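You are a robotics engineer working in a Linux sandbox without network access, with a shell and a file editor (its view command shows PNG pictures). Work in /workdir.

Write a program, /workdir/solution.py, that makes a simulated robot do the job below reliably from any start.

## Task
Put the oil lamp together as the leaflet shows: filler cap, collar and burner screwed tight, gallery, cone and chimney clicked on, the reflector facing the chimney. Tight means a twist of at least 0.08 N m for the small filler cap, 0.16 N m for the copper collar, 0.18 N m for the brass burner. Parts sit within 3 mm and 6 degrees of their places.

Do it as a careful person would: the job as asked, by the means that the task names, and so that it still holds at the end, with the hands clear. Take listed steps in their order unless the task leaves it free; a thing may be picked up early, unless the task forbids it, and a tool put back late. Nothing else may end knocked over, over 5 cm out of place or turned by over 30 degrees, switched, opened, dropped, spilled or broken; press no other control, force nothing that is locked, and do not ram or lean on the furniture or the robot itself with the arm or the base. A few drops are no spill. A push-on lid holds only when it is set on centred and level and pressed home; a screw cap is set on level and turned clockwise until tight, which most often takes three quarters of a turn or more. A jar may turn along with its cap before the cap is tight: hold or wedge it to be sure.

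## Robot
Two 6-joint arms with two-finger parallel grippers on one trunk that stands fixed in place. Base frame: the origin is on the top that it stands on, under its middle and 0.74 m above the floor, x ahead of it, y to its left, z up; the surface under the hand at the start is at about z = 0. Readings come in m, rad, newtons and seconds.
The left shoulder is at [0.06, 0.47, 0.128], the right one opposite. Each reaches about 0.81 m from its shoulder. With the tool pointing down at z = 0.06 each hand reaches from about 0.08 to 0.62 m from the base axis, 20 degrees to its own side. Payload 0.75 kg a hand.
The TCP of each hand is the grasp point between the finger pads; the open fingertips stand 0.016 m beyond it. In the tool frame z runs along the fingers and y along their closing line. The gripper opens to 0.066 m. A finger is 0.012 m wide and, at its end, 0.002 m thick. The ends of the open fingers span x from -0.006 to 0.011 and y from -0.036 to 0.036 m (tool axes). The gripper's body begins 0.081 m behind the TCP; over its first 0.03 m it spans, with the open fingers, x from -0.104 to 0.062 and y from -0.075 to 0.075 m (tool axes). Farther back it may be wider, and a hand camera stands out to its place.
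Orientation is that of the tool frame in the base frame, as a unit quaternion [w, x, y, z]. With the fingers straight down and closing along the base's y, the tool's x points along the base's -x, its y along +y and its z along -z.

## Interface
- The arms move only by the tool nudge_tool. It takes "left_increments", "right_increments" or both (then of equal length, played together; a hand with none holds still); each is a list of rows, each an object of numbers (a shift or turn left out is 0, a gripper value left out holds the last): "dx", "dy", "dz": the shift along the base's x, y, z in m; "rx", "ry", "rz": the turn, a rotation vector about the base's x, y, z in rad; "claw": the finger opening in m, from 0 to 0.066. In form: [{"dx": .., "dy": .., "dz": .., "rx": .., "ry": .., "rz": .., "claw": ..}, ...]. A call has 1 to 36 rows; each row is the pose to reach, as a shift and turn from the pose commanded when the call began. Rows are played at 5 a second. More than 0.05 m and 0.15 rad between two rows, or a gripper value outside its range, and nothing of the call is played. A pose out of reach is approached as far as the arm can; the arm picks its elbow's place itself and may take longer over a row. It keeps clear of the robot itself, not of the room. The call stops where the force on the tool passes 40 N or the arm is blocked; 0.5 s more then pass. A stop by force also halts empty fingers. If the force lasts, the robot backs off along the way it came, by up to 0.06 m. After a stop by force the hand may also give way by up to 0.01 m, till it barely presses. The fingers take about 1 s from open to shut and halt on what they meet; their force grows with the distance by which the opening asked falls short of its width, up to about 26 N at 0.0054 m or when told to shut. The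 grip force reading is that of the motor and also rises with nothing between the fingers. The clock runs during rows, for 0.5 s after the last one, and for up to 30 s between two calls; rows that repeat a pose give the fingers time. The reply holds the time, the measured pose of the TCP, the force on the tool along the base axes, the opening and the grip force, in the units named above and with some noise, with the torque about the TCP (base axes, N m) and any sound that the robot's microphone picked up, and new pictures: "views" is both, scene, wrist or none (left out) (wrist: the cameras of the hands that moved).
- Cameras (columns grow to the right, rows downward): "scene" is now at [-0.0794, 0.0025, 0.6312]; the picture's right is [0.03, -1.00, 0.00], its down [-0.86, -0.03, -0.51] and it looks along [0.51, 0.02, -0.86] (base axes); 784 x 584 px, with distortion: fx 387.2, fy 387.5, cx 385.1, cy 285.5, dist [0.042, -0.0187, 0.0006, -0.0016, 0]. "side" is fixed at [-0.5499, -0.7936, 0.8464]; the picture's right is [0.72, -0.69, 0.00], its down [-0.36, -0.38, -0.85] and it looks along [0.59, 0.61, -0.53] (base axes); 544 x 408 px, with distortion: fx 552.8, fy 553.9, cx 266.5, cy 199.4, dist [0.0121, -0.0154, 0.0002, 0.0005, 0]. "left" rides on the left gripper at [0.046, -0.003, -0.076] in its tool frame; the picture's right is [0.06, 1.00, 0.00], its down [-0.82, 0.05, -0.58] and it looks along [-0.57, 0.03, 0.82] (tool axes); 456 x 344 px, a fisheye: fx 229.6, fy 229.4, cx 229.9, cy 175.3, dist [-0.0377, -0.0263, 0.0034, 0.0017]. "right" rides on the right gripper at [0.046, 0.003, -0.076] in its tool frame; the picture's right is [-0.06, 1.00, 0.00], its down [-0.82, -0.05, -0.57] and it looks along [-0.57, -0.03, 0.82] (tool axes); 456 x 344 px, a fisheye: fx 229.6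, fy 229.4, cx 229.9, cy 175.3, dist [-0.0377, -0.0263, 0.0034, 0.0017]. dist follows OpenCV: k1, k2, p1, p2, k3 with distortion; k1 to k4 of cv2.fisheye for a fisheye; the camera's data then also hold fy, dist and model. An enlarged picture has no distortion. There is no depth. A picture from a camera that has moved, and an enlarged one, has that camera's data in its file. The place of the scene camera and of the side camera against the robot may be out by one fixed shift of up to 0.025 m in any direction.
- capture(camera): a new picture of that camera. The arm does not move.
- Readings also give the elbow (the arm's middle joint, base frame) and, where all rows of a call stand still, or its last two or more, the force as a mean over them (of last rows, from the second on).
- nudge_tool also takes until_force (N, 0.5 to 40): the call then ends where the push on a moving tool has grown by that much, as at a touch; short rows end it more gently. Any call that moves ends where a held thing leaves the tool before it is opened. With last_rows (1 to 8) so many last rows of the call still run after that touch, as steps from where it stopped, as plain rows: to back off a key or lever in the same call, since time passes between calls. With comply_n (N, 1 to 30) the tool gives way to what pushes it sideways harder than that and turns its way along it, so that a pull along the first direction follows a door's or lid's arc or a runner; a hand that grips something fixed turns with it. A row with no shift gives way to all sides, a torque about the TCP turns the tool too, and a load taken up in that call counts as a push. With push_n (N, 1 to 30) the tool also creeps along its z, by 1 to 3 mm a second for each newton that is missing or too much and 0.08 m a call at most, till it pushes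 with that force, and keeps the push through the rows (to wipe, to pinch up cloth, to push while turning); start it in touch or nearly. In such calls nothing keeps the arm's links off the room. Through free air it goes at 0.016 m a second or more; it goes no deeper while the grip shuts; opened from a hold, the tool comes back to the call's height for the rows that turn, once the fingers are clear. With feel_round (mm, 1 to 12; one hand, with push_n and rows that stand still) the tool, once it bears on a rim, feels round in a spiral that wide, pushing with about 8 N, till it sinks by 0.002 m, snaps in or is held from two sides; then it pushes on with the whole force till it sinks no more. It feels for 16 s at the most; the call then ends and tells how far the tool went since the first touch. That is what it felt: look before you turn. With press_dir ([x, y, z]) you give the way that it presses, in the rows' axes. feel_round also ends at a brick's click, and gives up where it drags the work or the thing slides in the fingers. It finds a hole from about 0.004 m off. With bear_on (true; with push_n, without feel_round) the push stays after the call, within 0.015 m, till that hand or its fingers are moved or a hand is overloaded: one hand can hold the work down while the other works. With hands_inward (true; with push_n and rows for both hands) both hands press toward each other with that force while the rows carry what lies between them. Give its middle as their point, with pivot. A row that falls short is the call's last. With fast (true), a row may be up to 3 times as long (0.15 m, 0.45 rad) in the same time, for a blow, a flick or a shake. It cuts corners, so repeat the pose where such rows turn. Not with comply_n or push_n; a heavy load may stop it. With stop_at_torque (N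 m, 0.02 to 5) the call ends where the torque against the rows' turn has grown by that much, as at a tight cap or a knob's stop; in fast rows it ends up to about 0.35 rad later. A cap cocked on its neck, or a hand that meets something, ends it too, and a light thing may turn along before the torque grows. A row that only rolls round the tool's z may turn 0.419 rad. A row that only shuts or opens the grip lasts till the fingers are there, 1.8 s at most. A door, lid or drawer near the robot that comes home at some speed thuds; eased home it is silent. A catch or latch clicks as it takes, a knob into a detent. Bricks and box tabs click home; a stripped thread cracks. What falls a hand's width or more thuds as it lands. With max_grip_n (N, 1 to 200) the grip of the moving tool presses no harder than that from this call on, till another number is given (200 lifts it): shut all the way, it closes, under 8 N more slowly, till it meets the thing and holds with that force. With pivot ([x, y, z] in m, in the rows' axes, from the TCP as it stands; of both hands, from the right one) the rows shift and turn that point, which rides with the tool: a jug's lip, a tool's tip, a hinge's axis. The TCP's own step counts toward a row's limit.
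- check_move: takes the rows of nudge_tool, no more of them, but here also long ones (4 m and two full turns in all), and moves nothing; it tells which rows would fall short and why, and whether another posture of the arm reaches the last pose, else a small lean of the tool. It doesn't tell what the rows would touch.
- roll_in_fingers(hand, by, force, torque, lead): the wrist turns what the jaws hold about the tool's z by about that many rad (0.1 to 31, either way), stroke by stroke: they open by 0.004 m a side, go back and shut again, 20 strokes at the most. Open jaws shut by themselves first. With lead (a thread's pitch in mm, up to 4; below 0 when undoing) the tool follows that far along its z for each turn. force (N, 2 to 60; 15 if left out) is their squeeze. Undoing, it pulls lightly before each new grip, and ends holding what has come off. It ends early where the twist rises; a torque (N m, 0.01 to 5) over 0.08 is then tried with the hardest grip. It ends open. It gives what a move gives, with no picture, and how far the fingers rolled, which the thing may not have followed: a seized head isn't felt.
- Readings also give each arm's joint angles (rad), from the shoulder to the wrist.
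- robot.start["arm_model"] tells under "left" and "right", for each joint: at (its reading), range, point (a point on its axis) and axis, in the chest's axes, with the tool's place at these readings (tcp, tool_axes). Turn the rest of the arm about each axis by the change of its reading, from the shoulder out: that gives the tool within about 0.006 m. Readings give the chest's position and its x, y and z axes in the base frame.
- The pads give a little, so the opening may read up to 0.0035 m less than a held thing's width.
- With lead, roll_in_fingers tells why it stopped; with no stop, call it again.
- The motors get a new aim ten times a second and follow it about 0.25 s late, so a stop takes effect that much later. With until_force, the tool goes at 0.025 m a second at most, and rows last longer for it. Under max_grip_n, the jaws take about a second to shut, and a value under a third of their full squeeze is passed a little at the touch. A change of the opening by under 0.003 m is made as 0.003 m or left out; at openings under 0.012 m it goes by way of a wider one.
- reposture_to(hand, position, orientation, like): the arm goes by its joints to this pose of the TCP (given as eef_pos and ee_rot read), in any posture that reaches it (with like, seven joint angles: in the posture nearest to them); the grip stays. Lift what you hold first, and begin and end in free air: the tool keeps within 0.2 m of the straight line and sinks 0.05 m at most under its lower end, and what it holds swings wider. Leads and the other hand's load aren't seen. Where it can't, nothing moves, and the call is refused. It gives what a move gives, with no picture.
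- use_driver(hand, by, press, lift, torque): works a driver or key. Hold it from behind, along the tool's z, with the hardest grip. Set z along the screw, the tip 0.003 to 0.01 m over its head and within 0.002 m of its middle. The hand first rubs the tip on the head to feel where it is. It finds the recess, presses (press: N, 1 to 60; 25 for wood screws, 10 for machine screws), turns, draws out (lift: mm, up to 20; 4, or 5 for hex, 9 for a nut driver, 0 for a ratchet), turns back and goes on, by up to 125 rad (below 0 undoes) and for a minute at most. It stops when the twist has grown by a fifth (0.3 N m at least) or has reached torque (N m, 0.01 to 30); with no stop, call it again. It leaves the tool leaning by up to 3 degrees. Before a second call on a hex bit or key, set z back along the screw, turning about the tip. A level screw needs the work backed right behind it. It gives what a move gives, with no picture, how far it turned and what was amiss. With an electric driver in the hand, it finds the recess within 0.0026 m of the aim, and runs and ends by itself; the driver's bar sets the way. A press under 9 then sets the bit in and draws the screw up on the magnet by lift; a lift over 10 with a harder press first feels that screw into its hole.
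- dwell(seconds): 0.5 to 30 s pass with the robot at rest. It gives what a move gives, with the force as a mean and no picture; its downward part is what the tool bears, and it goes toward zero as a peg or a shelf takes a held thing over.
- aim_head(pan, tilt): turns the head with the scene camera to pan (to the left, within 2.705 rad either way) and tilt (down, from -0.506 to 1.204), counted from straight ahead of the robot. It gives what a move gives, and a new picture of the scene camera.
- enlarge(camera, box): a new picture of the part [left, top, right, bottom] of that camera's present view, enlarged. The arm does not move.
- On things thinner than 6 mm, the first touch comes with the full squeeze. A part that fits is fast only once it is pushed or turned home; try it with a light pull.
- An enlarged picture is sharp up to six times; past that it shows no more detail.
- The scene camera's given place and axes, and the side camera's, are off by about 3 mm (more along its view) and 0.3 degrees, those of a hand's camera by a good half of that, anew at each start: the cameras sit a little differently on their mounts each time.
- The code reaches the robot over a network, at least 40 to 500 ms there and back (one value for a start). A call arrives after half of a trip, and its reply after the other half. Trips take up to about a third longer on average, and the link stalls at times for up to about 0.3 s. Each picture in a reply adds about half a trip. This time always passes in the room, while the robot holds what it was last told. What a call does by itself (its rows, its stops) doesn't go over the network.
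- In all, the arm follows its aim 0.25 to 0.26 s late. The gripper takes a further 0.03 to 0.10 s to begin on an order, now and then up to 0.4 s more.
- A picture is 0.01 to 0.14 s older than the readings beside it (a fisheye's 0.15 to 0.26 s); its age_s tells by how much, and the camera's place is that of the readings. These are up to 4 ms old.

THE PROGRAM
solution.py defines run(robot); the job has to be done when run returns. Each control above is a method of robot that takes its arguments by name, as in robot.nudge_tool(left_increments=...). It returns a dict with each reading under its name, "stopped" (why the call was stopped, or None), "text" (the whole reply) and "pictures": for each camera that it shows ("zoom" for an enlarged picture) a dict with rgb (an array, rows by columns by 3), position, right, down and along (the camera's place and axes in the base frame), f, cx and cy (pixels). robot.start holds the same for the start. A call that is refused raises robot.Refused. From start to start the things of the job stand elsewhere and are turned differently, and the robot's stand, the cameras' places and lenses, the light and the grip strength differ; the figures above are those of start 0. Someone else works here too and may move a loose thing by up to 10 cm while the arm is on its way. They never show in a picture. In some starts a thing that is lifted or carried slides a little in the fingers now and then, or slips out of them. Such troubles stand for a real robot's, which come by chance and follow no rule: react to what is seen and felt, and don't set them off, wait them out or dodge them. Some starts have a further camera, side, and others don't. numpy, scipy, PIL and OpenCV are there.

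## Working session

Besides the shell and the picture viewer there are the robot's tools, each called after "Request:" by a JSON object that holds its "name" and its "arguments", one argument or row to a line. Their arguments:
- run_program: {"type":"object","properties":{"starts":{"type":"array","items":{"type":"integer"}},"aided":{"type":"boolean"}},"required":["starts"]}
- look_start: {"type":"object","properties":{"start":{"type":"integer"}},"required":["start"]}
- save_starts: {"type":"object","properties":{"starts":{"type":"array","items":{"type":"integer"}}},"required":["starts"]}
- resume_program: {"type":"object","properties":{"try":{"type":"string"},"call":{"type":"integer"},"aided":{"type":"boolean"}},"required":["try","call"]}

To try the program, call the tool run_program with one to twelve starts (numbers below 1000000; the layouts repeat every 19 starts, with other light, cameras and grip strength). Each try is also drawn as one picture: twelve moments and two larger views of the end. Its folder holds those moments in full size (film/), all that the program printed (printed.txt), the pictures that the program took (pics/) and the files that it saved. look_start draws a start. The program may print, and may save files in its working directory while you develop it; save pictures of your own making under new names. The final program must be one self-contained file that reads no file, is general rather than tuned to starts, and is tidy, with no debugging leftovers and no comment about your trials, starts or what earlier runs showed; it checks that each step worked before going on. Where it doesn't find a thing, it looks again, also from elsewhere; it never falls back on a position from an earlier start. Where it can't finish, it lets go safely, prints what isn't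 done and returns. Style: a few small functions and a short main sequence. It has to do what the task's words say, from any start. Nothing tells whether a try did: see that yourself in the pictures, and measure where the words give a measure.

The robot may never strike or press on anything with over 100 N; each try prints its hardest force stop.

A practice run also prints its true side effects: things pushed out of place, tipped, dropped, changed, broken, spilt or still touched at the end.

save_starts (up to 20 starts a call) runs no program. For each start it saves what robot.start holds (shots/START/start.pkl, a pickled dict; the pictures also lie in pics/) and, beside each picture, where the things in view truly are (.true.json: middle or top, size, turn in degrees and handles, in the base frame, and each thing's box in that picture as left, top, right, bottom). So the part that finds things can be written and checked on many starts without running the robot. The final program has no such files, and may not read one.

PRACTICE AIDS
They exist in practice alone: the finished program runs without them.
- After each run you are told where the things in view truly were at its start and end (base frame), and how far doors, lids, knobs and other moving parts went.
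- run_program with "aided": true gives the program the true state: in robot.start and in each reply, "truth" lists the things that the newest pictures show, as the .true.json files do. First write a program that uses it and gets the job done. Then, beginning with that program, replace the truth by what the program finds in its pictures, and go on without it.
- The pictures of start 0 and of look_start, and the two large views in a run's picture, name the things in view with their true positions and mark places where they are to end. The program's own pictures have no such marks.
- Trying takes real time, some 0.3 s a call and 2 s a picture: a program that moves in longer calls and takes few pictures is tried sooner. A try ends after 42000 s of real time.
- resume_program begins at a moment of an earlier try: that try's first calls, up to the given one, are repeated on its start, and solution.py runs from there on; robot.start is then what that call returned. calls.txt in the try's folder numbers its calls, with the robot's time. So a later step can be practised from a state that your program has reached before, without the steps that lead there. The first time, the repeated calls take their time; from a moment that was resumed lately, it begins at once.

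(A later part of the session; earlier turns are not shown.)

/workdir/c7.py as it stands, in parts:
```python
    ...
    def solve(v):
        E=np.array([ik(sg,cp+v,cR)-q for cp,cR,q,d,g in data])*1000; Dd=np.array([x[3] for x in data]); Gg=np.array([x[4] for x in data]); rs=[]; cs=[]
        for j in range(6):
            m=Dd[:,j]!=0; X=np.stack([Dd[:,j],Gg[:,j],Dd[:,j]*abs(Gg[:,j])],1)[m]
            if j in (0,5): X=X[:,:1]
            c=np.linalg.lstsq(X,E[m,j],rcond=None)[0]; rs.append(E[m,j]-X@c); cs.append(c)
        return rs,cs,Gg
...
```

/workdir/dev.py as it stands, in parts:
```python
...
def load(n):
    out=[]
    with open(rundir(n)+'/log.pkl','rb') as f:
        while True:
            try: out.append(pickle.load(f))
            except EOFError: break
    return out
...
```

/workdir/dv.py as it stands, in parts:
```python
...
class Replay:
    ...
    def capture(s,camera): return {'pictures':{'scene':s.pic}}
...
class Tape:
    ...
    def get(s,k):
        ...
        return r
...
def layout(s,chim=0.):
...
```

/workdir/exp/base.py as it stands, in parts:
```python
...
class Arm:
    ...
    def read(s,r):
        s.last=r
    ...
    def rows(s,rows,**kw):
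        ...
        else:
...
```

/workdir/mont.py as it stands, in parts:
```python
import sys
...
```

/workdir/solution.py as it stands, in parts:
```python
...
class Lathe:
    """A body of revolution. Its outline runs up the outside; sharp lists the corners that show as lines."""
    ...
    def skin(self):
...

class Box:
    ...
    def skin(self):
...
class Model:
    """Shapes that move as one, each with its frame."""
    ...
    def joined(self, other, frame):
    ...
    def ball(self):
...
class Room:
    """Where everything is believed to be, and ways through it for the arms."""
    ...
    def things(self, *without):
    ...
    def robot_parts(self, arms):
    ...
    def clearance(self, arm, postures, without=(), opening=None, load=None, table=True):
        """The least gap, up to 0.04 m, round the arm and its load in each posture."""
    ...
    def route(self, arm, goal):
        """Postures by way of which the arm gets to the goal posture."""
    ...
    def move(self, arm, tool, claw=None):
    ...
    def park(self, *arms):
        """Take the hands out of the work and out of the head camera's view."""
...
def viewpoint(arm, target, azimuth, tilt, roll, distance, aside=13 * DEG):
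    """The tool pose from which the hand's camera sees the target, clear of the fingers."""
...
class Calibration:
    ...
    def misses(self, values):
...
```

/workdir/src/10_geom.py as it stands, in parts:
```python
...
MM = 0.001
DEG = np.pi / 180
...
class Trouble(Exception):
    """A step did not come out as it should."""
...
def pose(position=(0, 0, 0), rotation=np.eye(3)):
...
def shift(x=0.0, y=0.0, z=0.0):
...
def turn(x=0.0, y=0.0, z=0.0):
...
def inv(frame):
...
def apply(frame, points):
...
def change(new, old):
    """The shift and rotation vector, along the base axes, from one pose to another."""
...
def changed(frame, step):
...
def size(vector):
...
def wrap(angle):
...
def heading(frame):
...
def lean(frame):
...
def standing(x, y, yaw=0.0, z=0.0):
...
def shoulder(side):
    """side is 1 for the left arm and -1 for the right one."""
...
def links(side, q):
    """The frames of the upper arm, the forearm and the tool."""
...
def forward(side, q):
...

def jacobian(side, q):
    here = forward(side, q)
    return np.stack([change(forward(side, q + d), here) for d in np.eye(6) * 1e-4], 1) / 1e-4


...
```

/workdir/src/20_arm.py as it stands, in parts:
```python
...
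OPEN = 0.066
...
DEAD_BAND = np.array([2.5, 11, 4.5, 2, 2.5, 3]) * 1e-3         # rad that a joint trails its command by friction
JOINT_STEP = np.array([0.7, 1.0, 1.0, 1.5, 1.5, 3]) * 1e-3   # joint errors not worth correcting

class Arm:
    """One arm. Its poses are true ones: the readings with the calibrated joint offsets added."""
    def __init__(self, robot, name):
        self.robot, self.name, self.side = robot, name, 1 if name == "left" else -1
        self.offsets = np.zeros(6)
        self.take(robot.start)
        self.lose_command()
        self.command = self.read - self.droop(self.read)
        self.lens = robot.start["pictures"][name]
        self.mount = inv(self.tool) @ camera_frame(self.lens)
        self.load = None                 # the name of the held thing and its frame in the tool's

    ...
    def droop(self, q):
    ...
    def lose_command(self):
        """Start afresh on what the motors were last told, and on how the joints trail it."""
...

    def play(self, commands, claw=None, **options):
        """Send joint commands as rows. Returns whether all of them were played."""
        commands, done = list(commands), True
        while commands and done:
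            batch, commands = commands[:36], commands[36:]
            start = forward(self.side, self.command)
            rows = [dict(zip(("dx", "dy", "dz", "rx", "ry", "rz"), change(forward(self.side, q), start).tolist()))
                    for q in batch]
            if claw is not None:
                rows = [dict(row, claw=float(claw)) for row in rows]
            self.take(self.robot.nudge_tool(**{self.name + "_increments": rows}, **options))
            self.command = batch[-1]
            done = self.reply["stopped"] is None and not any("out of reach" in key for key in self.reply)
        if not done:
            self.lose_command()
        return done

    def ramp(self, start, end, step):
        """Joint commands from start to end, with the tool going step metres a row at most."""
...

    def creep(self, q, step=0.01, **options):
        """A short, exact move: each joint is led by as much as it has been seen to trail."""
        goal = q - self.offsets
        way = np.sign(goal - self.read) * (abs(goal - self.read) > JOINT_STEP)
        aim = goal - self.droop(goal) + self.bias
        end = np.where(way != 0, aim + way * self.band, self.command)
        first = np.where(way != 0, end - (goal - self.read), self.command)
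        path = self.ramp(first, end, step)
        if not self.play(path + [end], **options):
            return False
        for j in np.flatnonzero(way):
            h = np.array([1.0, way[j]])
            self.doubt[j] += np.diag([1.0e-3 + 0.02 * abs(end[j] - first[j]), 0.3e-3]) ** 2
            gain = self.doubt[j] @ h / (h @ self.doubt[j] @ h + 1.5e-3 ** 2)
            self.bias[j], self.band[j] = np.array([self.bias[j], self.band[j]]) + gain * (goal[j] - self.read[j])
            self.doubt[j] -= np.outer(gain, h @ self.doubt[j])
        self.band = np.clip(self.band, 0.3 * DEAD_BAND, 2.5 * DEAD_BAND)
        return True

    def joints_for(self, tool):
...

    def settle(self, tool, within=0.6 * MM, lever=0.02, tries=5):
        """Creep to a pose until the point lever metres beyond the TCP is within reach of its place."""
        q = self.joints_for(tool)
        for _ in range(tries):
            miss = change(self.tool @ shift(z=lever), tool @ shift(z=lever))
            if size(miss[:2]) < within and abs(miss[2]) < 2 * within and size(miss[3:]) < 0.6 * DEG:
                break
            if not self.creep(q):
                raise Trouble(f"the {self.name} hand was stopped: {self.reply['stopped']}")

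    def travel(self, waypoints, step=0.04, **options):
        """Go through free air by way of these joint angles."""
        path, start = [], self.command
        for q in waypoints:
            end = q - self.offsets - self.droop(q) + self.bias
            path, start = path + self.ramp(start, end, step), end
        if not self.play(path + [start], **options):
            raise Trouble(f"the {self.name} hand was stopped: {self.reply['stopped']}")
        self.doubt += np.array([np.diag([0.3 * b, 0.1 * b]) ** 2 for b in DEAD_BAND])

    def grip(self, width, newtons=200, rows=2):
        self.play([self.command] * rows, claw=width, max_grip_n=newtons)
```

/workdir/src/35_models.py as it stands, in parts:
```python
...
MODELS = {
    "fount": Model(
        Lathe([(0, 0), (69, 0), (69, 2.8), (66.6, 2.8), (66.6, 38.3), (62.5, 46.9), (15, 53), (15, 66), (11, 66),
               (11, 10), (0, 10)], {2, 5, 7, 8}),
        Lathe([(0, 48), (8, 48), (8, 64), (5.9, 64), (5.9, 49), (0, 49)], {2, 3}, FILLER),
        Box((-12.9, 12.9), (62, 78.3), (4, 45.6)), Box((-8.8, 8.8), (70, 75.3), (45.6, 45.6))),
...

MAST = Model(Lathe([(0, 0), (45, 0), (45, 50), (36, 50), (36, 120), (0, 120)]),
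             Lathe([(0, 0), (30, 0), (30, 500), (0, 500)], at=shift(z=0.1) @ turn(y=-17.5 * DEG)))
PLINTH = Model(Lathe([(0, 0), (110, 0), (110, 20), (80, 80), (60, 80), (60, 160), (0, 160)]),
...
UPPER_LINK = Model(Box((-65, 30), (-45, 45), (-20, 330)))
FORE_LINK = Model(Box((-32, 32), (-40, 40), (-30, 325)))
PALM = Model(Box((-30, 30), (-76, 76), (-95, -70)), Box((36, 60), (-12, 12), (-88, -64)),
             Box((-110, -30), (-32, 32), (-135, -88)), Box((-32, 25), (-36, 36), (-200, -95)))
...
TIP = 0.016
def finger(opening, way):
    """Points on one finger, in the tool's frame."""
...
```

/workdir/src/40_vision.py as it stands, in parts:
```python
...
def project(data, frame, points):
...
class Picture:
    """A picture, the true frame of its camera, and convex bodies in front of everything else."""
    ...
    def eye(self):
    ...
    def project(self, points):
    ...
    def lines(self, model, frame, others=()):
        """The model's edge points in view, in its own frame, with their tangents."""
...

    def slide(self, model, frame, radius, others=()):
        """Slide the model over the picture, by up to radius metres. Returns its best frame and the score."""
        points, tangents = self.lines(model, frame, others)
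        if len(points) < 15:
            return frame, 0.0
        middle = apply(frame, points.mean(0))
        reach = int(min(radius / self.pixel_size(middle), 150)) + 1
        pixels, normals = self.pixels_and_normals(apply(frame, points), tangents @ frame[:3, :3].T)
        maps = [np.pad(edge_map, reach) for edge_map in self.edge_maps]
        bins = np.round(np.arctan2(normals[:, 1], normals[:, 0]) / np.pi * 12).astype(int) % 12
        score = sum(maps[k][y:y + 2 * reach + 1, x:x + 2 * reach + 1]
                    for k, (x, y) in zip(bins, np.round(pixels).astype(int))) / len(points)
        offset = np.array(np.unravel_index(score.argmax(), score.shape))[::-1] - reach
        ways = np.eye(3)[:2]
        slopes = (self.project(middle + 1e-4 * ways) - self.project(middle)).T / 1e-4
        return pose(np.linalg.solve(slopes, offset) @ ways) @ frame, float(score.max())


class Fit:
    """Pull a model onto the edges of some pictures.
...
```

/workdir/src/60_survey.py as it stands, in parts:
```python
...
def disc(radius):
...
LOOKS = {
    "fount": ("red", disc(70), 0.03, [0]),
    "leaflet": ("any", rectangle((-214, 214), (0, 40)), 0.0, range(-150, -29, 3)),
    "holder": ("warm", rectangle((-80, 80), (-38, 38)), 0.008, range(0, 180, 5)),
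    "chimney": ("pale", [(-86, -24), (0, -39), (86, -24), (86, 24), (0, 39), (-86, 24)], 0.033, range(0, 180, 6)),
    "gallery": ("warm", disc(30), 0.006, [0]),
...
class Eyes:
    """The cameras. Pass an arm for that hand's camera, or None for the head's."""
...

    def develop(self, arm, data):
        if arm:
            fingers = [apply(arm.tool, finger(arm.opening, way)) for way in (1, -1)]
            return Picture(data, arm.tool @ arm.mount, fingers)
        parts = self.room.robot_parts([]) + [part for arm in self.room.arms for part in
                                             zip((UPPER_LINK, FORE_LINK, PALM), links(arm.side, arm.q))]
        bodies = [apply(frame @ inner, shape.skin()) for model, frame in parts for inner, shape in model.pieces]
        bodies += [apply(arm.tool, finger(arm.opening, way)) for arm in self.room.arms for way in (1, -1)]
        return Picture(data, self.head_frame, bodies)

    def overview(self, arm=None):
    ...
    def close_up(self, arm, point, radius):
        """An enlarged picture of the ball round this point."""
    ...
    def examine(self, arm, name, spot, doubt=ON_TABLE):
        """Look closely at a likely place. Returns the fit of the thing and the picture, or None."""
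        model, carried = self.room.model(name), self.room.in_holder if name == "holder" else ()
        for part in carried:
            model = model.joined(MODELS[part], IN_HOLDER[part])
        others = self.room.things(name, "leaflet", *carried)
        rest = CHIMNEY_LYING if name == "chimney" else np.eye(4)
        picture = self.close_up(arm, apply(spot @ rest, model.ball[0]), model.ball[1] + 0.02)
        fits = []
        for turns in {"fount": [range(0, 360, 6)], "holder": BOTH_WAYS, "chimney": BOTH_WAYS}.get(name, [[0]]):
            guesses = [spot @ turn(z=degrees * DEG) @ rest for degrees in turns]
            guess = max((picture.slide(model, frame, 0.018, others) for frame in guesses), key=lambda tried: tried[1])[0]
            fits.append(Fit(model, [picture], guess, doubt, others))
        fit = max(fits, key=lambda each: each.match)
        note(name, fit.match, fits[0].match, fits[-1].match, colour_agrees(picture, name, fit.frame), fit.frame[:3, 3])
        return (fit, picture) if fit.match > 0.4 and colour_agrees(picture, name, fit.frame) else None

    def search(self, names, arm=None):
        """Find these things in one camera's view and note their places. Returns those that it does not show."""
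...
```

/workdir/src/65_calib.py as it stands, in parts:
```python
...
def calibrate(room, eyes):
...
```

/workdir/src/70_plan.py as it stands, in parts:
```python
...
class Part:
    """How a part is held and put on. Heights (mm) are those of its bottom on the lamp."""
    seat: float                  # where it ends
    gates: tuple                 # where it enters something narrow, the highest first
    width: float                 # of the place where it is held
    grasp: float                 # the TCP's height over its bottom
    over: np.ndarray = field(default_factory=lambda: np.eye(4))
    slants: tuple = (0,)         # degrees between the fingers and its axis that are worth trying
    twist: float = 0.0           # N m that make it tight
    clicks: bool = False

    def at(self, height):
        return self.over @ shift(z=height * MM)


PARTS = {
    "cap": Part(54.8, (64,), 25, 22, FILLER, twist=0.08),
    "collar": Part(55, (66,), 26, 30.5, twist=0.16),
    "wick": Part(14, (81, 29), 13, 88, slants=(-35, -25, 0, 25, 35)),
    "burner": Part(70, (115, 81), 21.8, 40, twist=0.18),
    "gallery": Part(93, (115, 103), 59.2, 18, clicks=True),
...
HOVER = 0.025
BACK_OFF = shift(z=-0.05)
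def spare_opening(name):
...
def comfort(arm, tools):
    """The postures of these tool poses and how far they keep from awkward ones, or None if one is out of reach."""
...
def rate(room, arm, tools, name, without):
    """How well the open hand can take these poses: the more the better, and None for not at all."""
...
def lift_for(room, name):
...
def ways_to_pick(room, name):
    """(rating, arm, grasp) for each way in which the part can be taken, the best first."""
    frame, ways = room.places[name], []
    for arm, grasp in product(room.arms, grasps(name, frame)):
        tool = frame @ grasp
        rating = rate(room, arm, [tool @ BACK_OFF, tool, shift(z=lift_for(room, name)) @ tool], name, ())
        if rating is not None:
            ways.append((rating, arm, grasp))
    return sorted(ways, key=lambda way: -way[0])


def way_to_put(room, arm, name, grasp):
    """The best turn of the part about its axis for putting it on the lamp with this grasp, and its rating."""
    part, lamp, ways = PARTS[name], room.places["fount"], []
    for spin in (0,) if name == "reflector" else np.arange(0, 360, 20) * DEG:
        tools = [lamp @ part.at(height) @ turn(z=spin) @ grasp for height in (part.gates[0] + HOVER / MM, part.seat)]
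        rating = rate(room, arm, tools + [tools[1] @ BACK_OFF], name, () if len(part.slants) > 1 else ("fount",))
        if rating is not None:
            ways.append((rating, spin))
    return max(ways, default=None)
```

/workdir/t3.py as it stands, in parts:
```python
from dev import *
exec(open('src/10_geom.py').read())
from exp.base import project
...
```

```bash
cd /workdir && python - <<'E'
s=open('src/20_arm.py').read()
s=s.replace('''JOINT_STEP = ''','''GIVE = np.array([12.5, 3.8, 3.7, 24, 13.5, 110]) * 1e-3  # rad that a joint yields to each N m
JOINT_STEP = ''')
s=s.replace("np.array([0.7, 1.0, 1.0, 1.5, 1.5, 3])","np.array([0.7, 1.0, 1.0, 0.7, 0.7, 3])")
a=s.index('    def settle('); b=s.index('    def travel(')
s=s[:a]+'''    def settle(self, tool, point=(0, 0, 0), within=1 * MM, tries=8):
        """Creep to a pose until this point of the tool is over its place. The wrist takes out small misses."""
        for _ in range(tries):
            miss = apply(tool, point) - apply(self.tool, point)
            if size(miss[:2]) > 2.5 * MM or abs(miss[2]) > 1.3 * MM or size(change(tool, self.tool)[3:]) > 1.2 * DEG:
                q = self.joints_for(tool)
            elif size(miss[:2]) > within:
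                slopes = jacobian(self.side, self.q, point)[:2]
                share = np.array([0.02, 0, 0.02, 1, 1, 0])[:, None] * slopes.T
                q = self.q + share @ np.linalg.solve(slopes @ share, miss[:2])
            else:
                return
            self.creep(q)
            note("   creep", (apply(tool, point) - apply(self.tool, point)) * 1000)

    def lead(self, steps):
        """The command that takes each joint this far past where it stands; those with no step keep theirs."""
        aim = self.read + steps - self.droop(self.read) + self.bias + np.sign(steps) * self.band
        return np.where(np.abs(steps) > JOINT_STEP, aim, self.command)

    def sink(self, depth):
        """Lower the hand from the shoulder alone. What stops it meets a push of under a newton a millimetre."""
        steps = np.eye(6)[1] * depth / -jacobian(self.side, self.q)[2, 1]
        end = self.lead(steps)
        self.play(self.ramp(end - steps, end, 0.003) + [end])

    def press(self, newtons):
        """Bear straight down on what the hand touches."""
        end = self.lead(GIVE * jacobian(self.side, self.q)[2] * -newtons)
        self.play(self.ramp(self.command, end, 0.006) + [end] * 2)

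    def relax(self):
        """Stay here without pushing."""
        end = self.read - self.droop(self.read) + self.bias
        self.play(self.ramp(self.command, end, 0.01) + [end])

    def twist(self, angle, step, **options):
        """Roll the wrist, clockwise as the hand looks. Returns whether it got there."""
        count, steps = int(abs(angle) / step) + 1, np.eye(6)[5] * -self.side * angle
        return self.play([self.command + steps * k / count for k in range(1, count + 1)], may_stop=True, **options)

    def glide(self, tool, step=0.02):
        """Go to a pose in a straight line."""
        start, way = self.tool, change(tool, self.tool)
        count = int(max(size(way[:3]) / 0.02, size(way[3:]) / 0.14)) + 1
        self.travel([self.joints_for(changed(start, way * k / count)) for k in range(1, count + 1)], step)

'''+s[b:]
s=s.replace('''    def play(self, commands, claw=None, **options):
        """Send joint commands as rows. Returns whether all of them were played."""''','''    def play(self, commands, claw=None, may_stop=False, **options):
        """Send joint commands as rows. Returns whether all of them were played."""''')
s=s.replace('''            self.lose_command()
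        return done
''','''            self.lose_command()
            if not may_stop:
                raise Trouble(f"the {self.name} hand was stopped: {self.reply['stopped'] or 'out of reach'}")
        return done
''')
s=s.replace('''    def creep(self, q, step=0.01, **options):''','''    def creep(self, q):''')
s=s.replace('''        path = self.ramp(first, end, step)
        if not self.play(path + [end], **options):
            return False
''','''        self.play(self.ramp(first, end, 0.01) + [end])
''')
s=s.replace('''2.5 * DEAD_BAND)
        return True
''','''2.5 * DEAD_BAND)
''')
s=s.replace('''        if not self.play(path + [start], **options):
            raise Trouble(f"the {self.name} hand was stopped: {self.reply['stopped']}")
''','''        self.play(path + [start], **options)
''')
s=s.replace('''    def grip(self, width, newtons=200, rows=2):
        self.play([self.command] * rows, claw=width, max_grip_n=newtons)''','''    def grip(self, width):
        self.play([self.command] * 2, claw=width)''')
open('src/20_arm.py','w').write(s)
s=open('src/10_geom.py').read()
s=s.replace('''def jacobian(side, q):
    here = forward(side, q)
    return np.stack([change(forward(side, q + d), here) for d in np.eye(6) * 1e-4], 1) / 1e-4''','''def jacobian(side, q, point=(0, 0, 0)):
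    here = forward(side, q) @ pose(point)
    return np.stack([change(forward(side, q + d) @ pose(point), here) for d in np.eye(6) * 1e-4], 1) / 1e-4''')
open('src/10_geom.py','w').write(s)
s=open('src/40_vision.py').read()
s=s.replace('''radius, others=()):
        """Slide the model over the picture, by up to radius metres. Returns its best frame and the score."""''','''radius, others=(), level=True):
        """Slide the model, level or across the view, by up to radius metres. Returns its best frame and the score."""''')
s=s.replace('''        ways = np.eye(3)[:2]
''','''        ways = np.eye(3)[:2] if level else np.linalg.svd([middle - self.eye])[2][1:]
''')
open('src/40_vision.py','w').write(s)
s=open('src/35_models.py').read()
s=s.replace('''MAST = Model(Lathe([(0, 0), (45, 0), (45, 50), (36, 50), (36, 120), (0, 120)]),
             Lathe([(0, 0), (30, 0), (30, 500), (0, 500)], at=shift(z=0.1) @ turn(y=-17.5 * DEG)))''','''MAST = Model(Lathe([(0, 0), (56, 0), (56, 30), (50, 60), (42, 120), (0, 120)]),
             Lathe([(0, 0), (32, 0), (32, 450), (0, 450)], at=shift(z=0.1) @ turn(y=-17.5 * DEG)))''')
open('src/35_models.py','w').write(s)
s=open('src/60_survey.py').read()
s=s.replace('''    def develop(self, arm, data):
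        if arm:
            fingers = [apply(arm.tool, finger(arm.opening, way)) for way in (1, -1)]
            return Picture(data, arm.tool @ arm.mount, fingers)
        parts = self.room.robot_parts([]) + [part for arm in self.room.arms for part in
                                             zip((UPPER_LINK, FORE_LINK, PALM), links(arm.side, arm.q))]
        bodies = [apply(frame @ inner, shape.skin()) for model, frame in parts for inner, shape in model.pieces]
        bodies += [apply(arm.tool, finger(arm.opening, way)) for arm in self.room.arms for way in (1, -1)]
        return Picture(data, self.head_frame, bodies)
''','''    def develop(self, arm, data, error=np.eye(4)):
        """The picture, with the robot blanked out. error moves the camera, and its own hand along with it."""
        if arm:
            other = self.room.other(arm)
            bodies = [apply(tool, finger(opening, way)) for way in (1, -1)
                      for tool, opening in [(error @ arm.tool, arm.opening)] + [(other.tool, other.opening)] * bool(other.load)]
            return Picture(data, error @ arm.tool @ arm.mount, bodies)
        parts = self.room.robot_parts([]) + [part for arm in self.room.arms for part in
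                                             zip((UPPER_LINK, FORE_LINK, PALM), links(arm.side, arm.q))]
        bodies = [apply(frame @ inner, shape.skin()) for model, frame in parts for inner, shape in model.pieces]
        bodies += [apply(arm.tool, finger(arm.opening, way)) for arm in self.room.arms for way in (1, -1)]
        return Picture(data, self.head_frame, bodies)
''')
s=s.replace("fit.match > 0.4 and","fit.match > (0.42 if name in (\"holder\", \"chimney\") else 0.55) and")
open('src/60_survey.py','w').write(s)

s=open('src/70_plan.py').read()
s=s.replace("slants: tuple = (0,)         #","slants: tuple = (0, -12, 12, -24, 24)    #")
s=s.replace('''PARTS = {
''','''PARTS = {
    "fount": Part(0, (0,), 30, 71),
''')
s=s.replace('''        if rating is not None:
            ways.append((rating, arm, grasp))''','''        if rating is not None:
            ways.append((rating - (name not in SLANTED) * 2 * lean(grasp @ turn(y=np.pi)), arm, grasp))''')
s=s.replace('() if len(part.slants) > 1 else ("fount",)','() if name in SLANTED else ("fount",)')
s=s.replace('HOVER = ','SLANTED = ("wick", "chimney", "reflector")\nHOVER = ')
s+='''

def plan(room, name):
    """The arm, grasp and turn on the lamp that suit the part best, or None."""
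    best, puts = (-np.inf, None), {}
    for rating, arm, grasp in ways_to_pick(room, name):
        kind = (arm, *grasp[2, :3].round(2), round(grasp[1, 1]) * (name == "reflector"))
        if rating > best[0] and kind not in puts:
            puts[kind] = put = way_to_put(room, arm, name, grasp)
            if put and min(rating, put[0]) > best[0]:
                best = min(rating, put[0]), (arm, grasp, put[1])
    return best[1]


def lookout(room, arm, target):
    """A posture from which this hand's camera sees, from the side, what the other hand does at the target."""
    worker, found = room.other(arm), []
    outward = np.arctan2(*(target - shoulder(arm.side))[1::-1])
    for azimuth, tilt, roll, distance, aside in room.random.uniform([-1.5, 0.3, -3, 0.27, 0.2], [1.5, 1.5, 3, 0.42, 0.8], (900, 5)):
        tool = viewpoint(arm, target, outward + azimuth, tilt, roll, distance, aside)
        sight = (apply(tool, arm.mount[:3, 3]) - target) / distance
        rated = 0.2 < sight[2] < 0.6 and comfort(arm, [tool])
        if rated:
            found.append((rated[1] + min(abs(sight @ worker.tool[:3, 1]), 0.6) - sight[2] - 2 * distance, rated[0][0], sight * distance))
    screens = room.things("fount") + room.robot_parts([]) + [(PALM, worker.tool)]
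    for _, q, sight in sorted(found, key=lambda each: -each[0])[:60]:
        ray = target + np.linspace(0, 0.85, 30)[:, None] * sight
        if room.clearance(arm, [q])[0] > 0.035 and all(model.distance(apply(inv(frame), ray)).min() > 0.025 for model, frame in screens):
            return q
    raise Trouble(f"the {arm.name} hand has no place to watch from")


def work_place(room):
    """Where the fount may be slid to so that both hands reach it, with room round it and its bracket to the front left."""
    here, places = room.places["fount"], []
    swing = wrap(heading(here) + 50 * DEG)
    swing -= np.clip(swing, -30 * DEG, 30 * DEG)
    rim = np.array([(x * MM, y * MM, z) for x, y in disc(70) + [(-13, 79), (13, 79)] for z in (0.005, 0.03)])
    tall = [thing for name in ("leaflet", "reflector") if name in room.places for thing in [(room.model(name), room.places[name])]]
    for x, y in [here[:2, 3], *product(np.arange(0.15, 0.37, 0.01), np.arange(-0.1, 0.1, 0.01))]:
        reach = np.hypot(x - 0.06, abs(y) + 0.47)
        way = [standing(*(here[:2, 3] + k * ([x, y] - here[:2, 3])), heading(here) - k * swing) for k in np.linspace(0.1, 1, 10)]
        if reach < 0.57:
            points = np.array([apply(frame, rim) for frame in way])
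            gaps = np.min([model.distance(apply(inv(frame), points)).min(1) for model, frame in room.things("fount") + room.robot_parts([])], 0)
            mast = [[x, y, z] for z in (0.1, 0.16, 0.22)]
            air = min(model.distance(apply(inv(frame), mast), 0.2).min() for model, frame in tall)
            cost = (size([x, y] - here[:2, 3]) + 10 * max(reach - 0.53, 0) + 8 * max(0.035 - gaps[-1], 0) + 6 * max(0.15 - air, 0))
            places.append((cost + 10 * (gaps.min() < 0.008), way[-1]))
    return min(places, key=lambda place: place[0])
'''
open('src/70_plan.py','w').write(s)
E
cat > src/80_work.py <<'E'


# ---------------------------------------------------------------- handling

SEEN_FROM_HAND = np.array([0.01, 0.01, 0.003, 0.012, 0.012, 0.08])
LAMP_FROM_HAND = np.array([0.005, 0.005, 0.004, 0.012, 0.012, 0.05])
IN_FINGERS = np.array([0.003, 0.003, 0.003, 0.08, 0.08, 0.08])


def locate(room, eyes, arm, name, reach=0.015):
    """Where a thing stands, as this hand's camera sees it."""
    model, guess = room.model(name), room.places[name]
    others = room.things(name, "leaflet")
    picture = eyes.close_up(arm, apply(guess, model.ball[0]), model.ball[1] + reach)
    start = picture.slide(model, guess, reach, others)[0]
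    fit = Fit(model, [picture], guess, SEEN_FROM_HAND * (3 if name in SLANTED else 1), others, start)
    note("locate", name, fit.match, change(fit.frame, guess) * [1e3, 1e3, 1e3, 57, 57, 57])
    keep("locate", [picture], [(model, fit.frame)], others)
    if fit.match < 0.45:
        raise Trouble(f"the {name} is not where it was")
    return fit.frame


def take(room, eyes, arm, name, grasp):
    """Come down on a thing, looking again on the way, and shut the fingers on it."""
    room.move(arm, room.places[name] @ grasp @ BACK_OFF, claw=spare_opening(name))
    for back in (0.022, 0.0):
        room.places[name] = locate(room, eyes, arm, name, 0.015 if back else 0.006)
        arm.settle(room.places[name] @ grasp @ shift(z=-back), (0, 0, TIP), 0.7 * MM)
    arm.grip(0)
    note("grip", name, arm.opening)
    if not -4.5 < arm.opening / MM - PARTS[name].width < 2:
        raise Trouble(f"the fingers did not shut on the {name}")
    arm.load = name, inv(arm.tool) @ room.places.pop(name)


def let_go(arm, name):
    """Open the fingers and draw them back."""
    arm.relax()
    arm.grip(min(arm.opening + 0.014, OPEN))
    arm.load = None
    arm.glide(arm.tool @ BACK_OFF)


def place_fount(room, eyes):
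    cost, goal = work_place(room)
    here = room.places["fount"]
    note("work place", cost, goal[:2, 3], heading(goal) / DEG, here[:2, 3], heading(here) / DEG)
    if size(change(goal, here)) < 0.005:
        return
    for _, arm, grasp in ways_to_pick(room, "fount"):
        way = [changed(here, change(goal, here) * k) @ grasp for k in np.linspace(0, 1, 8)]
        if rate(room, arm, way + [way[-1] @ BACK_OFF], "fount", ()) is not None:
            take(room, eyes, arm, "fount", grasp)
            arm.glide(changed(arm.tool, change(goal, here) * [1, 1, 0, 0, 0, 1]), 0.01)
            room.places["fount"] = arm.tool @ arm.load[1]
            let_go(arm, "fount")
            room.park(arm)
            return
    raise Trouble("no hand can slide the fount")


def watch(room, eyes, arm):
    """Measure, with both hands' cameras, the held part against the lamp. Returns the lamp's frame."""
    name, held = arm.load
    model, part, lamp = MODELS[name], arm.tool @ held, room.places["fount"]
    pictures = []
    for viewer in (arm, room.other(arm)):
        spots = np.array([apply(part, [0, 0, 0]), apply(part, [0, 0, 2 * model.ball[0][2]]), apply(lamp, [0, 0, 0.04])])
        picture = eyes.close_up(viewer, (spots.min(0) + spots.max(0)) / 2, max(0.07, np.ptp(spots[:, 2]) / 2 + 0.02))
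        others = [(model, part)] + room.things("fount", "leaflet")
        start = picture.slide(room.lamp, lamp, 0.012, others, level=viewer is arm)[0]
        fit = Fit(room.lamp, [picture], lamp, LAMP_FROM_HAND, others, start)
        note("  lamp", viewer.name, fit.match, change(fit.frame, lamp) * [1e3, 1e3, 1e3, 57, 57, 57])
        if fit.match < 0.5:
            raise Trouble("the lamp is not where it was")
        lamp = fit.frame if viewer is arm else lamp
        pictures.append(eyes.develop(viewer, picture.data, lamp @ inv(fit.frame)))
    fit = Fit(model, pictures, part, IN_FINGERS, [(room.lamp, lamp)])
    note("  part", fit.match, "moved", change(fit.frame, part) * [1e3, 1e3, 1e3, 57, 57, 57], "on lamp",
         change(inv(lamp @ PARTS[name].over) @ fit.frame, np.eye(4))[:3] * 1e3, lean(inv(lamp) @ fit.frame) / DEG)
    keep("watch", pictures, [(model, fit.frame), (room.lamp, lamp)], [])
    if fit.match < 0.4:
        raise Trouble(f"the {name} is not in the fingers as it was")
    arm.load = name, inv(arm.tool) @ fit.frame
    room.places["fount"] = lamp


def on_lamp(room, arm):
    """The held part's frame, counted from the lamp's foot under its place."""
    name, held = arm.load
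    return inv(room.places["fount"] @ PARTS[name].over) @ arm.tool @ held


def steer(room, arm, height, within):
    """Bring the held part, upright, to this height over its place."""
    name, held = arm.load
    spin = 0 if name == "reflector" else heading(on_lamp(room, arm))
    arm.settle(room.places["fount"] @ PARTS[name].at(height) @ turn(z=spin) @ inv(held), held[:3, 3], within)


def pass_gate(room, eyes, arm, gate):
    """Line the part up just over a narrow place and lower it in."""
    name = arm.load[0]
    depth = min(7, gate + 1.5 - PARTS[name].seat)
    for attempt in range(5):
        for _ in range(3):
            steer(room, arm, gate + 3, 0.25 * MM)
            watch(room, eyes, arm)
            if size(on_lamp(room, arm)[:2, 3]) < 0.45 * MM and lean(on_lamp(room, arm)) < 2 * DEG:
                break
        arm.sink(on_lamp(room, arm)[2, 3] - (gate - depth) * MM)
        note("sunk", on_lamp(room, arm)[:3, 3] * 1000)
        watch(room, eyes, arm)
        if on_lamp(room, arm)[2, 3] < (gate - 2.5) * MM:
            return
    raise Trouble(f"the {name} does not go in")


def bring(room, eyes, name):
    """Take a part and hold it over the lamp, with the other hand watching."""
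    planned = plan(room, name)
    if not planned:
        raise Trouble(f"no hand can take the {name}")
    arm, grasp, spin = planned
    part = PARTS[name]
    take(room, eyes, arm, name, grasp)
    arm.glide(shift(z=lift_for(room, name)) @ arm.tool)
    room.in_holder.discard(name)
    room.move(arm, room.places["fount"] @ part.at(part.gates[0] + HOVER / MM) @ turn(z=spin) @ grasp)
    watcher = room.other(arm)
    watcher.travel(room.route(watcher, lookout(room, watcher, apply(room.places["fount"], part.at(part.gates[0])[:3, 3]))), claw=OPEN)
    watch(room, eyes, arm)
    return arm
E
cat > exp/note.py <<'E'


_notes=open('notes.txt','w'); _robot=[None]; _kept=[0]
def note(*a): print(f'#{_robot[0].n}' if _robot[0] else '',*[round(float(x),4) if isinstance(x,(float,np.floating)) else x for x in a],file=_notes,flush=True)
def keep(tag,pictures,items,others):
    ims=[]
    for p in pictures:
        im=np.ascontiguousarray(p.data['rgb']).copy(); im[p.free==0]=im[p.free==0]*.75+np.array([50,0,0]); k=520/im.shape[0]
        im=cv2.resize(im,None,fx=k,fy=k,interpolation=cv2.INTER_CUBIC)
        for j,((m,f),col) in enumerate(zip(items,[(0,255,0),(0,255,255),(255,255,0)])):
            for x,y in (p.project(apply(f,p.lines(m,f,list(others)+items[:j]+items[j+1:])[0]))+.5)*k-.5: cv2.circle(im,(int(round(x*8)),int(round(y*8))),6,col,-1,cv2.LINE_AA,3)
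        ims.append(im[:520])
    cv2.imwrite(f'k{_robot[0].n:03d}_{tag}.jpg',np.hstack(ims)[...,::-1])
E
cat > exp/log.py <<'E'


import pickle, base64, time
np.set_printoptions(precision=2,suppress=True,linewidth=200)
CKPT=None
class Log:
    def __init__(s,robot):
        s.r=robot; s.start=robot.start; s.Refused=robot.Refused; s.n=0; s.T={}; _robot[0]=s
        s.f=open('log.pkl','wb'); s.save('start',{},robot.start)
    def save(s,name,kw,rep):
        d=dict(rep); s.last=rep
        if 'truth' in rep:
            s.T.update({t['name'].split()[-1]:t for t in rep['truth'] if not(t['name']=='leaflet' and abs(t['centre'][1])>.5)})
        d['pictures']={c:{k:(v if k!='rgb' else cv2.imencode('.png',v)[1]) for k,v in p.items()} for c,p in rep.get('pictures',{}).items()}
        pickle.dump((s.n,name,kw,d),s.f); s.f.flush()
        if name=='nudge_tool':
            ex={k:v for k,v in rep.items() if not k.startswith(('left_','right_','chest','head')) and k not in('text','truth','pictures','time_s') and v is not None and 'joints allow' not in k}
            if ex: note('!!',str(ex)[:300])
    def __getattr__(s,name):
        fn=getattr(s.r,name)
        def call(**kw):
            s.n+=1
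            rep=fn(**kw); s.save(name,kw,rep); return rep
        return call
def show(A,t=''):
    r=A.reply; n=A.name
    note(t,'p',A.tool[:3,3]*1000,'F',A.force,'op',A.opening,'lag',(A.command+A.droop(A.read)-A.bias-A.read)*1000,'q6 %.3f'%A.read[5])
def tr(robot,*names):
    robot.capture(camera='scene')
    for n in names: t=robot.T[n]; note('   T',n,t['centre'],t['yaw'],t['tilt'],{k:v for k,v in t.items() if k not in('name','centre','yaw','tilt','size','foot_top_z')} or '')
def small(d): return dict(d,rgb=d['rgb'].shape)
def big(d): return dict(d,rgb=np.zeros(d['rgb'],np.uint8))
def ckpt(room,eyes,tag,**more):
    st=dict(n=_robot[0].n,more=more,room={k:v for k,v in vars(room).items() if k not in('robot','arms','lamp')},eyes=dict(head=small(eyes.head),head_frame=eyes.head_frame),
      arms=[{k:(small(v) if k=='lens' else v) for k,v in vars(a).items() if k not in('robot','reply')} for a in room.arms])
    pickle.dump(st,open(f'ck_{tag}.pkl','wb')); note('CKPT',tag)
def restore(robot):
    st=pickle.loads(base64.b64decode(CKPT)); robot.n=st['n']
    room=Room.__new__(Room); vars(room).update(st['room']); room.robot=robot; room.arms=[]
    for d in st['arms']:
        a=Arm.__new__(Arm); vars(a).update(d); a.robot=robot; a.lens=big(d['lens']); a.reply={}; room.arms.append(a)
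    room.lamp=MODELS['fount']
    for n,f in room.mounted.items(): room.lamp=room.lamp.joined(MODELS[n],f)
    eyes=Eyes.__new__(Eyes); eyes.room=room; eyes.robot=robot; eyes.head=big(st['eyes']['head']); eyes.head_frame=st['eyes']['head_frame']
    return room,eyes,st['more']
E
cat > mk.sh <<'E'
# usage: mk.sh eN [checkpoint file]
cat src/*.py exp/note.py exp/log.py exp/$1.py > solution.py
if [ -n "$2" ]; then python -c "
import base64,pickle,sys
b=open('$2','rb').read(); print('resume at call',pickle.loads(b)['n'],file=sys.stderr); print('CKPT=',base64.b64encode(b))" >> solution.py; fi
python -m py_compile solution.py
E
echo "def keep(*a): pass" >> dv.py
cat > t5.py <<'E'
from dv import *
import time
for s in range(19):
    room=layout(s,np.pi); t=time.time(); c,g=work_place(room); f=room.places['fount']; t1=time.time()-t
    room.places['fount']=g; out=''
    for n in list(PARTS)[1:]:
        p=plan(room,n)
        if p:
            a,gr,spin=p; q=a.joints_for(g@PARTS[n].at(PARTS[n].gates[0]+25)@turn(z=spin)@gr); old=a.read; a.read=q; room.places.pop(n)
            try: w=room.other(a); ql=lookout(room,w,apply(g,PARTS[n].at(PARTS[n].gates[0])[:3,3])); ok=''
            except Trouble: ok='NOVIEW'
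            a.read=old
            out+=f" {n[:3]}:{a.name[0]}{lean(gr@turn(y=np.pi))/DEG:.0f}{ok}"
        else: out+=f' {n}:NONE'; room.places.pop(n)
        room.in_holder.discard(n); room.lamp=room.lamp.joined(MODELS[n],PARTS[n].at(PARTS[n].seat))
    print(s,'%.2f'%c,f[:2,3],'->',g[:2,3],'%.0f->%.0f'%(heading(f)/DEG,heading(g)/DEG),out,'%.1f %.1fs'%(t1,time.time()-t))
E
python t5.py
```

```text
0 0.05 [ 0.25 -0.08] -> [ 0.23 -0.03] -109->-80  cap:l0 col:l0 wic:l25 bur:l0 gal:r0 con:l0 chi:r80 ref:l45 0.3 3.9s
1 0.04 [0.16 0.09] -> [0.16 0.05] -124->-80  cap:l0 col:l0 wic:l35 bur:l0 gal:l0 con:r0 chi:r65 ref:l45 0.3 4.2s
2 0.04 [0.22 0.08] -> [0.2  0.04] -7->-20  cap:r0 col:l0 wic:l35 bur:r0 gal:r0 con:r0 chi:r80 ref:l60 0.3 3.7s
3 0.03 [ 0.23 -0.03] -> [ 0.2  -0.04] -129->-80  cap:l0 col:l0 wic:l25 bur:r0 gal:r0 con:r0 chi:r65 ref:l45 0.3 3.5s
4 0.03 [0.32 0.02] -> [ 0.3 -0. ] -66->-66  cap:l12 col:l0 wic:l25 bur:r0 gal:r0 con:l0 chi:r65 ref:r60 0.3 3.8s
5 0.02 [0.23 0.05] -> [0.23 0.03] -109->-80  cap:l0 col:l0 wic:l35 bur:r0 gal:r0 con:l0 chi:r65 ref:l45 0.3 3.6s
6 0.03 [0.23 0.06] -> [0.23 0.03] 15->-20  cap:r12 col:l0 wic:l35 bur:r0 gal:r0 con:r0 chi:r80 ref:l60 0.3 3.9s
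7 0.08 [ 0.36 -0.  ] -> [ 0.31 -0.  ] 23->-20  cap:l0 col:l0 wic:l25 bur:r0 gal:l0 con:r0 chi:r80 ref:l45 0.3 3.5s
8 0.11 [ 0.29 -0.07] -> [ 0.18 -0.04] -74->-74  cap:l0 col:l0 wic:l25 bur:r0 gal:r12 con:r0 chi:r80 ref:r45 0.3 3.4s
9 0.21 [0.33 0.1 ] -> [0.15 0.05] -48->-48  cap:l0 col:l0 wic:l25 bur:r0 gal:l0 con:r0 chi:r65 ref:l45 0.3 3.6s
10 0.00 [0.24 0.  ] -> [0.24 0.  ] -60->-60  cap:l0 col:l0 wic:l25 bur:r0 gal:r0 con:r0 chi:r65 ref:l45 0.3 3.5s
11 0.02 [ 0.26 -0.04] -> [ 0.26 -0.02] -40->-40  cap:r0 col:l0 wic:l25 bur:r0 gal:r12 con:l0 chi:r80 ref:l45 0.3 3.9s
12 0.17 [0.37 0.02] -> [ 0.33 -0.  ] -15->-20  cap:r24 col:l0 wic:l25 bur:r12 gal:r0 con:r0 chi:r80 ref:l45 0.3 3.8s
13 0.02 [ 0.14 -0.04] -> [ 0.16 -0.05] -83->-80  cap:l12 col:l0 wic:l25 bur:r0 gal:r0 con:r0 chi:r65 ref:l45 0.3 4.0s
14 0.06 [0.34 0.02] -> [ 0.31 -0.  ] 149->-80  cap:l0 col:l0 wic:l25 bur:r0 gal:l0 con:r0 chi:r80 ref:l45 0.2 3.5s
15 0.17 [0.33 0.13] -> [0.18 0.04] 69->-20  cap:r0 col:l0 wic:l35 bur:l0 gal:r0 con:r0 chi:r65 ref:l45 0.3 3.8s
16 0.01 [ 0.19 -0.05] -> [ 0.19 -0.04] -44->-44  cap:l0 col:l0 wic:l25 bur:l0 gal:r0 con:l0 chi:r65 ref:l45 0.3 3.5s
17 0.01 [0.28 0.02] -> [0.28 0.01] -75->-75  cap:l0 col:l0 wic:l25 bur:r0 gal:r0 con:r0 chi:r65 ref:l45 0.3 3.4s
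18 10.22 [ 0.34 -0.06] -> [ 0.21 -0.04] 90->-20  cap:NONE col:l0 wic:l25 bur:r0 gal:r0 con:r0 chi:r65 ref:l60 0.3 3.9s
```

```bash
cd /workdir && cat > exp/e11.py <<'E'
def run(robot):
    robot=Log(robot); room=Room(robot); eyes=Eyes(room)
    calibrate(room,eyes); note('MISSING',eyes.search(list(LOOKS))); ckpt(room,eyes,'survey')
    place_fount(room,eyes); note(room.places['fount'][:3,3]); eyes.search(['fount']); tr(robot,'fount'); ckpt(room,eyes,'placed')
    arm=bring(room,eyes,'cap'); ckpt(room,eyes,'cap_over')
    pass_gate(room,eyes,arm,64); tr(robot,'cap','fount'); ckpt(room,eyes,'cap_in')
E
sh mk.sh e11
```

```text
(no output)
```

Request:
{"name": "run_program", "arguments": {
  "starts": [5],
  "aided": true
}}

```text
start 5: the program ran to its end; ended at 167 s after 108 calls; force stops 0; side effects: filler cap is still touched; picture: runs/024_start5/film.png
truly, at the start (base frame, m): lamp fount middle [0.234, 0.051, 0.033], turned -109.0 degrees; lamp wick middle [0.201, 0.326, 0.056], turned -52.0 degrees; tin reflector middle [0.241, 0.264, 0.097], turned -52.0 degrees; small filler cap middle [0.074, 0.264, 0.01], turned 105.0 degrees; copper collar middle [0.388, 0.277, 0.013], turned 73.0 degrees; brass burner middle [0.156, -0.124, 0.017], turned -111.0 degrees; pronged gallery middle [0.427, -0.298, 0.007], turned 64.0 degrees; flame cone middle [0.382, 0.074, 0.016], turned 132.0 degrees; glass chimney middle [0.259, -0.222, 0.031], turned -162.0 degrees; wick holder middle [0.23, 0.29, 0.023], turned -52.0 degrees; leaflet middle [0.551, 0.107, 0.133], turned -91.0 degrees
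truly, at the end (base frame, m): lamp fount middle [0.231, 0.043, 0.033], turned -109.0 degrees; lamp wick middle [0.201, 0.326, 0.056], turned -52.0 degrees; tin reflector middle [0.241, 0.264, 0.097], turned -52.0 degrees; small filler cap middle [0.23, 0.097, 0.067], turned 137.0 degrees; copper collar middle [0.388, 0.277, 0.013], turned 73.0 degrees; brass burner middle [0.156, -0.124, 0.017], turned -111.0 degrees; pronged gallery middle [0.427, -0.298, 0.007], turned 64.0 degrees; flame cone middle [0.382, 0.074, 0.016], turned 132.0 degrees; glass chimney middle [0.259, -0.222, 0.031], turned -162.0 degrees; wick holder middle [0.23, 0.29, 0.023], turned -52.0 degrees; leaflet middle [0.551, 0.107, 0.133], turned -91.0 degrees
```

```bash
cd /workdir && sed -n '/CKPT survey/,$p' runs/024_start5/notes.txt; ls runs/024_start5
```

```text
#47 CKPT survey
#47 work place 0.0195 [0.23 0.03] -80.0 [0.23 0.05] -109.3559
#49 locate fount 0.9713 [ 1.04  0.36  0.61 -0.06 -0.31 -0.24]
#50    creep [-1.84 -1.86 -3.31]
#51    creep [-0.    0.04  0.69]
#52 locate fount 0.9817 [-1.54 -1.05 -0.21 -0.2   0.05  0.11]
#53    creep [ 0.26  0.16 -0.92]
#54 grip fount 0.0296
#59 [ 0.23  0.03 -0.  ]
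#61 fount 0.8968 0.8968 0.8968 True [ 0.23  0.04 -0.  ]
#62    T fount [0.232, 0.043, 0.033] -109.0 0 
#62 CKPT placed
#64 locate cap 0.78 [-0.66 -3.42  1.69  0.04  0.48 -0.03]
#65    creep [-1.09  1.31  4.39]
#66    creep [-0.23  0.52  0.26]
#67 locate cap 0.72 [-0.4   0.48  0.07  0.03  0.37 -0.04]
#68    creep [-0.07  0.43 -0.21]
#69 grip cap 0.0232
#73   lamp left 0.95 [-0.2  -0.23  1.43  0.06  0.34  0.03]
#74   lamp right 0.9443 [ 0.63  1.32 -0.13 -0.03 -0.81 -0.16]
#74   part 0.859 moved [0.29 0.69 0.91 0.21 0.31 0.  ] on lamp [-3.82 -2.2  97.94] 0.5401
#74 CKPT cap_over
#75    creep [-0.77 -0.67 -9.67]
#76    creep [ 0.39 -0.2  -0.48]
#77    creep [ 0.51 -0.32  0.02]
#78    creep [ 0.55 -0.6   1.71]
#79    creep [ 0.27 -1.06  0.39]
#80    creep [-0.26  0.25  0.27]
#81    creep [ 0.06 -1.    0.27]
#82    creep [ 0.26  0.88 -0.11]
#83   lamp left 0.9363 [-0.06  0.12  0.42  0.07  0.08 -0.  ]
#84   lamp right 0.9097 [ 0.93  1.43 -0.64 -0.09 -0.89 -0.18]
#84   part 0.8974 moved [ 0.03 -0.08 -0.09 -0.02 -0.08  0.01] on lamp [ 1.03  0.08 66.55] 0.5544
#85    creep [-0.55  0.34  0.63]
#86    creep [-0.36 -0.   -0.37]
#87    creep [-0.36 -0.   -0.37]
#88    creep [-0.36 -0.   -0.37]
#89    creep [-0.36 -0.   -0.37]
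#90    creep [-0.36 -0.   -0.37]
#91    creep [-0.36 -0.   -0.37]
#92    creep [-0.28  1.03 -0.63]
#93   lamp left 0.9461 [-0.07  0.15  0.03  0.06  0.03 -0.  ]
#94   lamp right 0.8956 [ 1.03  1.33 -0.66 -0.13 -0.92 -0.19]
#94   part 0.9103 moved [ 0.09 -0.06 -0.13 -0.01 -0.05  0.01] on lamp [ 0.97  0.76 67.42] 0.466
#95    creep [-0.4   1.16 -0.41]
#96    creep [-0.4   1.16 -0.41]
#97    creep [ 1.67 -0.52 -0.2 ]
#98    creep [0.93 0.37 0.12]
#99    creep [-0.23 -0.12 -0.08]
#100    creep [ 0.17  0.28 -0.02]
#101    creep [-0.69 -0.13 -0.03]
#102    creep [-0.65 -0.37 -0.04]
#103   lamp left 0.9639 [ 0.38  0.11 -0.1  -0.03  0.01 -0.06]
#104   lamp right 0.8856 [ 0.61  1.18 -0.53 -0.12 -0.92 -0.15]
#104   part 0.84 moved [-0.06  0.05  0.1   0.01  0.04  0.01] on lamp [-0.31  0.04 67.27] 0.2422
#105 sunk [-0.41 -1.34 56.38]
#106   lamp left 0.9568 [-0.54  0.09  0.48 -0.04  0.12 -0.04]
#107   lamp right 0.9101 [ 0.44  1.17 -0.77 -0.09 -1.01  0.1 ]
#107   part 0.8182 moved [ 0.17 -0.27  0.16 -0.87 -0.49  0.02] on lamp [-0.22 -0.68 56.12] 0.5321
#108    T cap [0.23, 0.097, 0.067] 137.0 0 
#108    T fount [0.231, 0.043, 0.033] -109.0 0 
#108 CKPT cap_in
calls.txt
ck_cap_in.pkl
ck_cap_over.pkl
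ck_placed.pkl
ck_survey.pkl
film
film.png
k049_locate.jpg
k052_locate.jpg
k064_locate.jpg
k067_locate.jpg
k074_watch.jpg
k084_watch.jpg
k094_watch.jpg
k104_watch.jpg
k107_watch.jpg
log.pkl
notes.txt
pics
printed.txt
solution.py
```

```bash
cd /workdir && python mont.py v/a.png 1 1 runs/024_start5/k074_watch.jpg runs/024_start5/k104_watch.jpg; cat runs/024_start5/calls.txt | sed -n '48,62p'
```

```text
48 97.5 s nudge_tool
49 97.6 s enlarge
50 99.5 s nudge_tool
51 100.5 s nudge_tool
52 100.6 s enlarge
53 102.3 s nudge_tool
54 103.7 s nudge_tool
55 105.3 s nudge_tool
56 106.3 s nudge_tool
57 107.5 s nudge_tool
58 108.9 s nudge_tool
59 114.2 s nudge_tool
60 114.2 s capture
61 114.5 s enlarge
62 117.1 s capture
```

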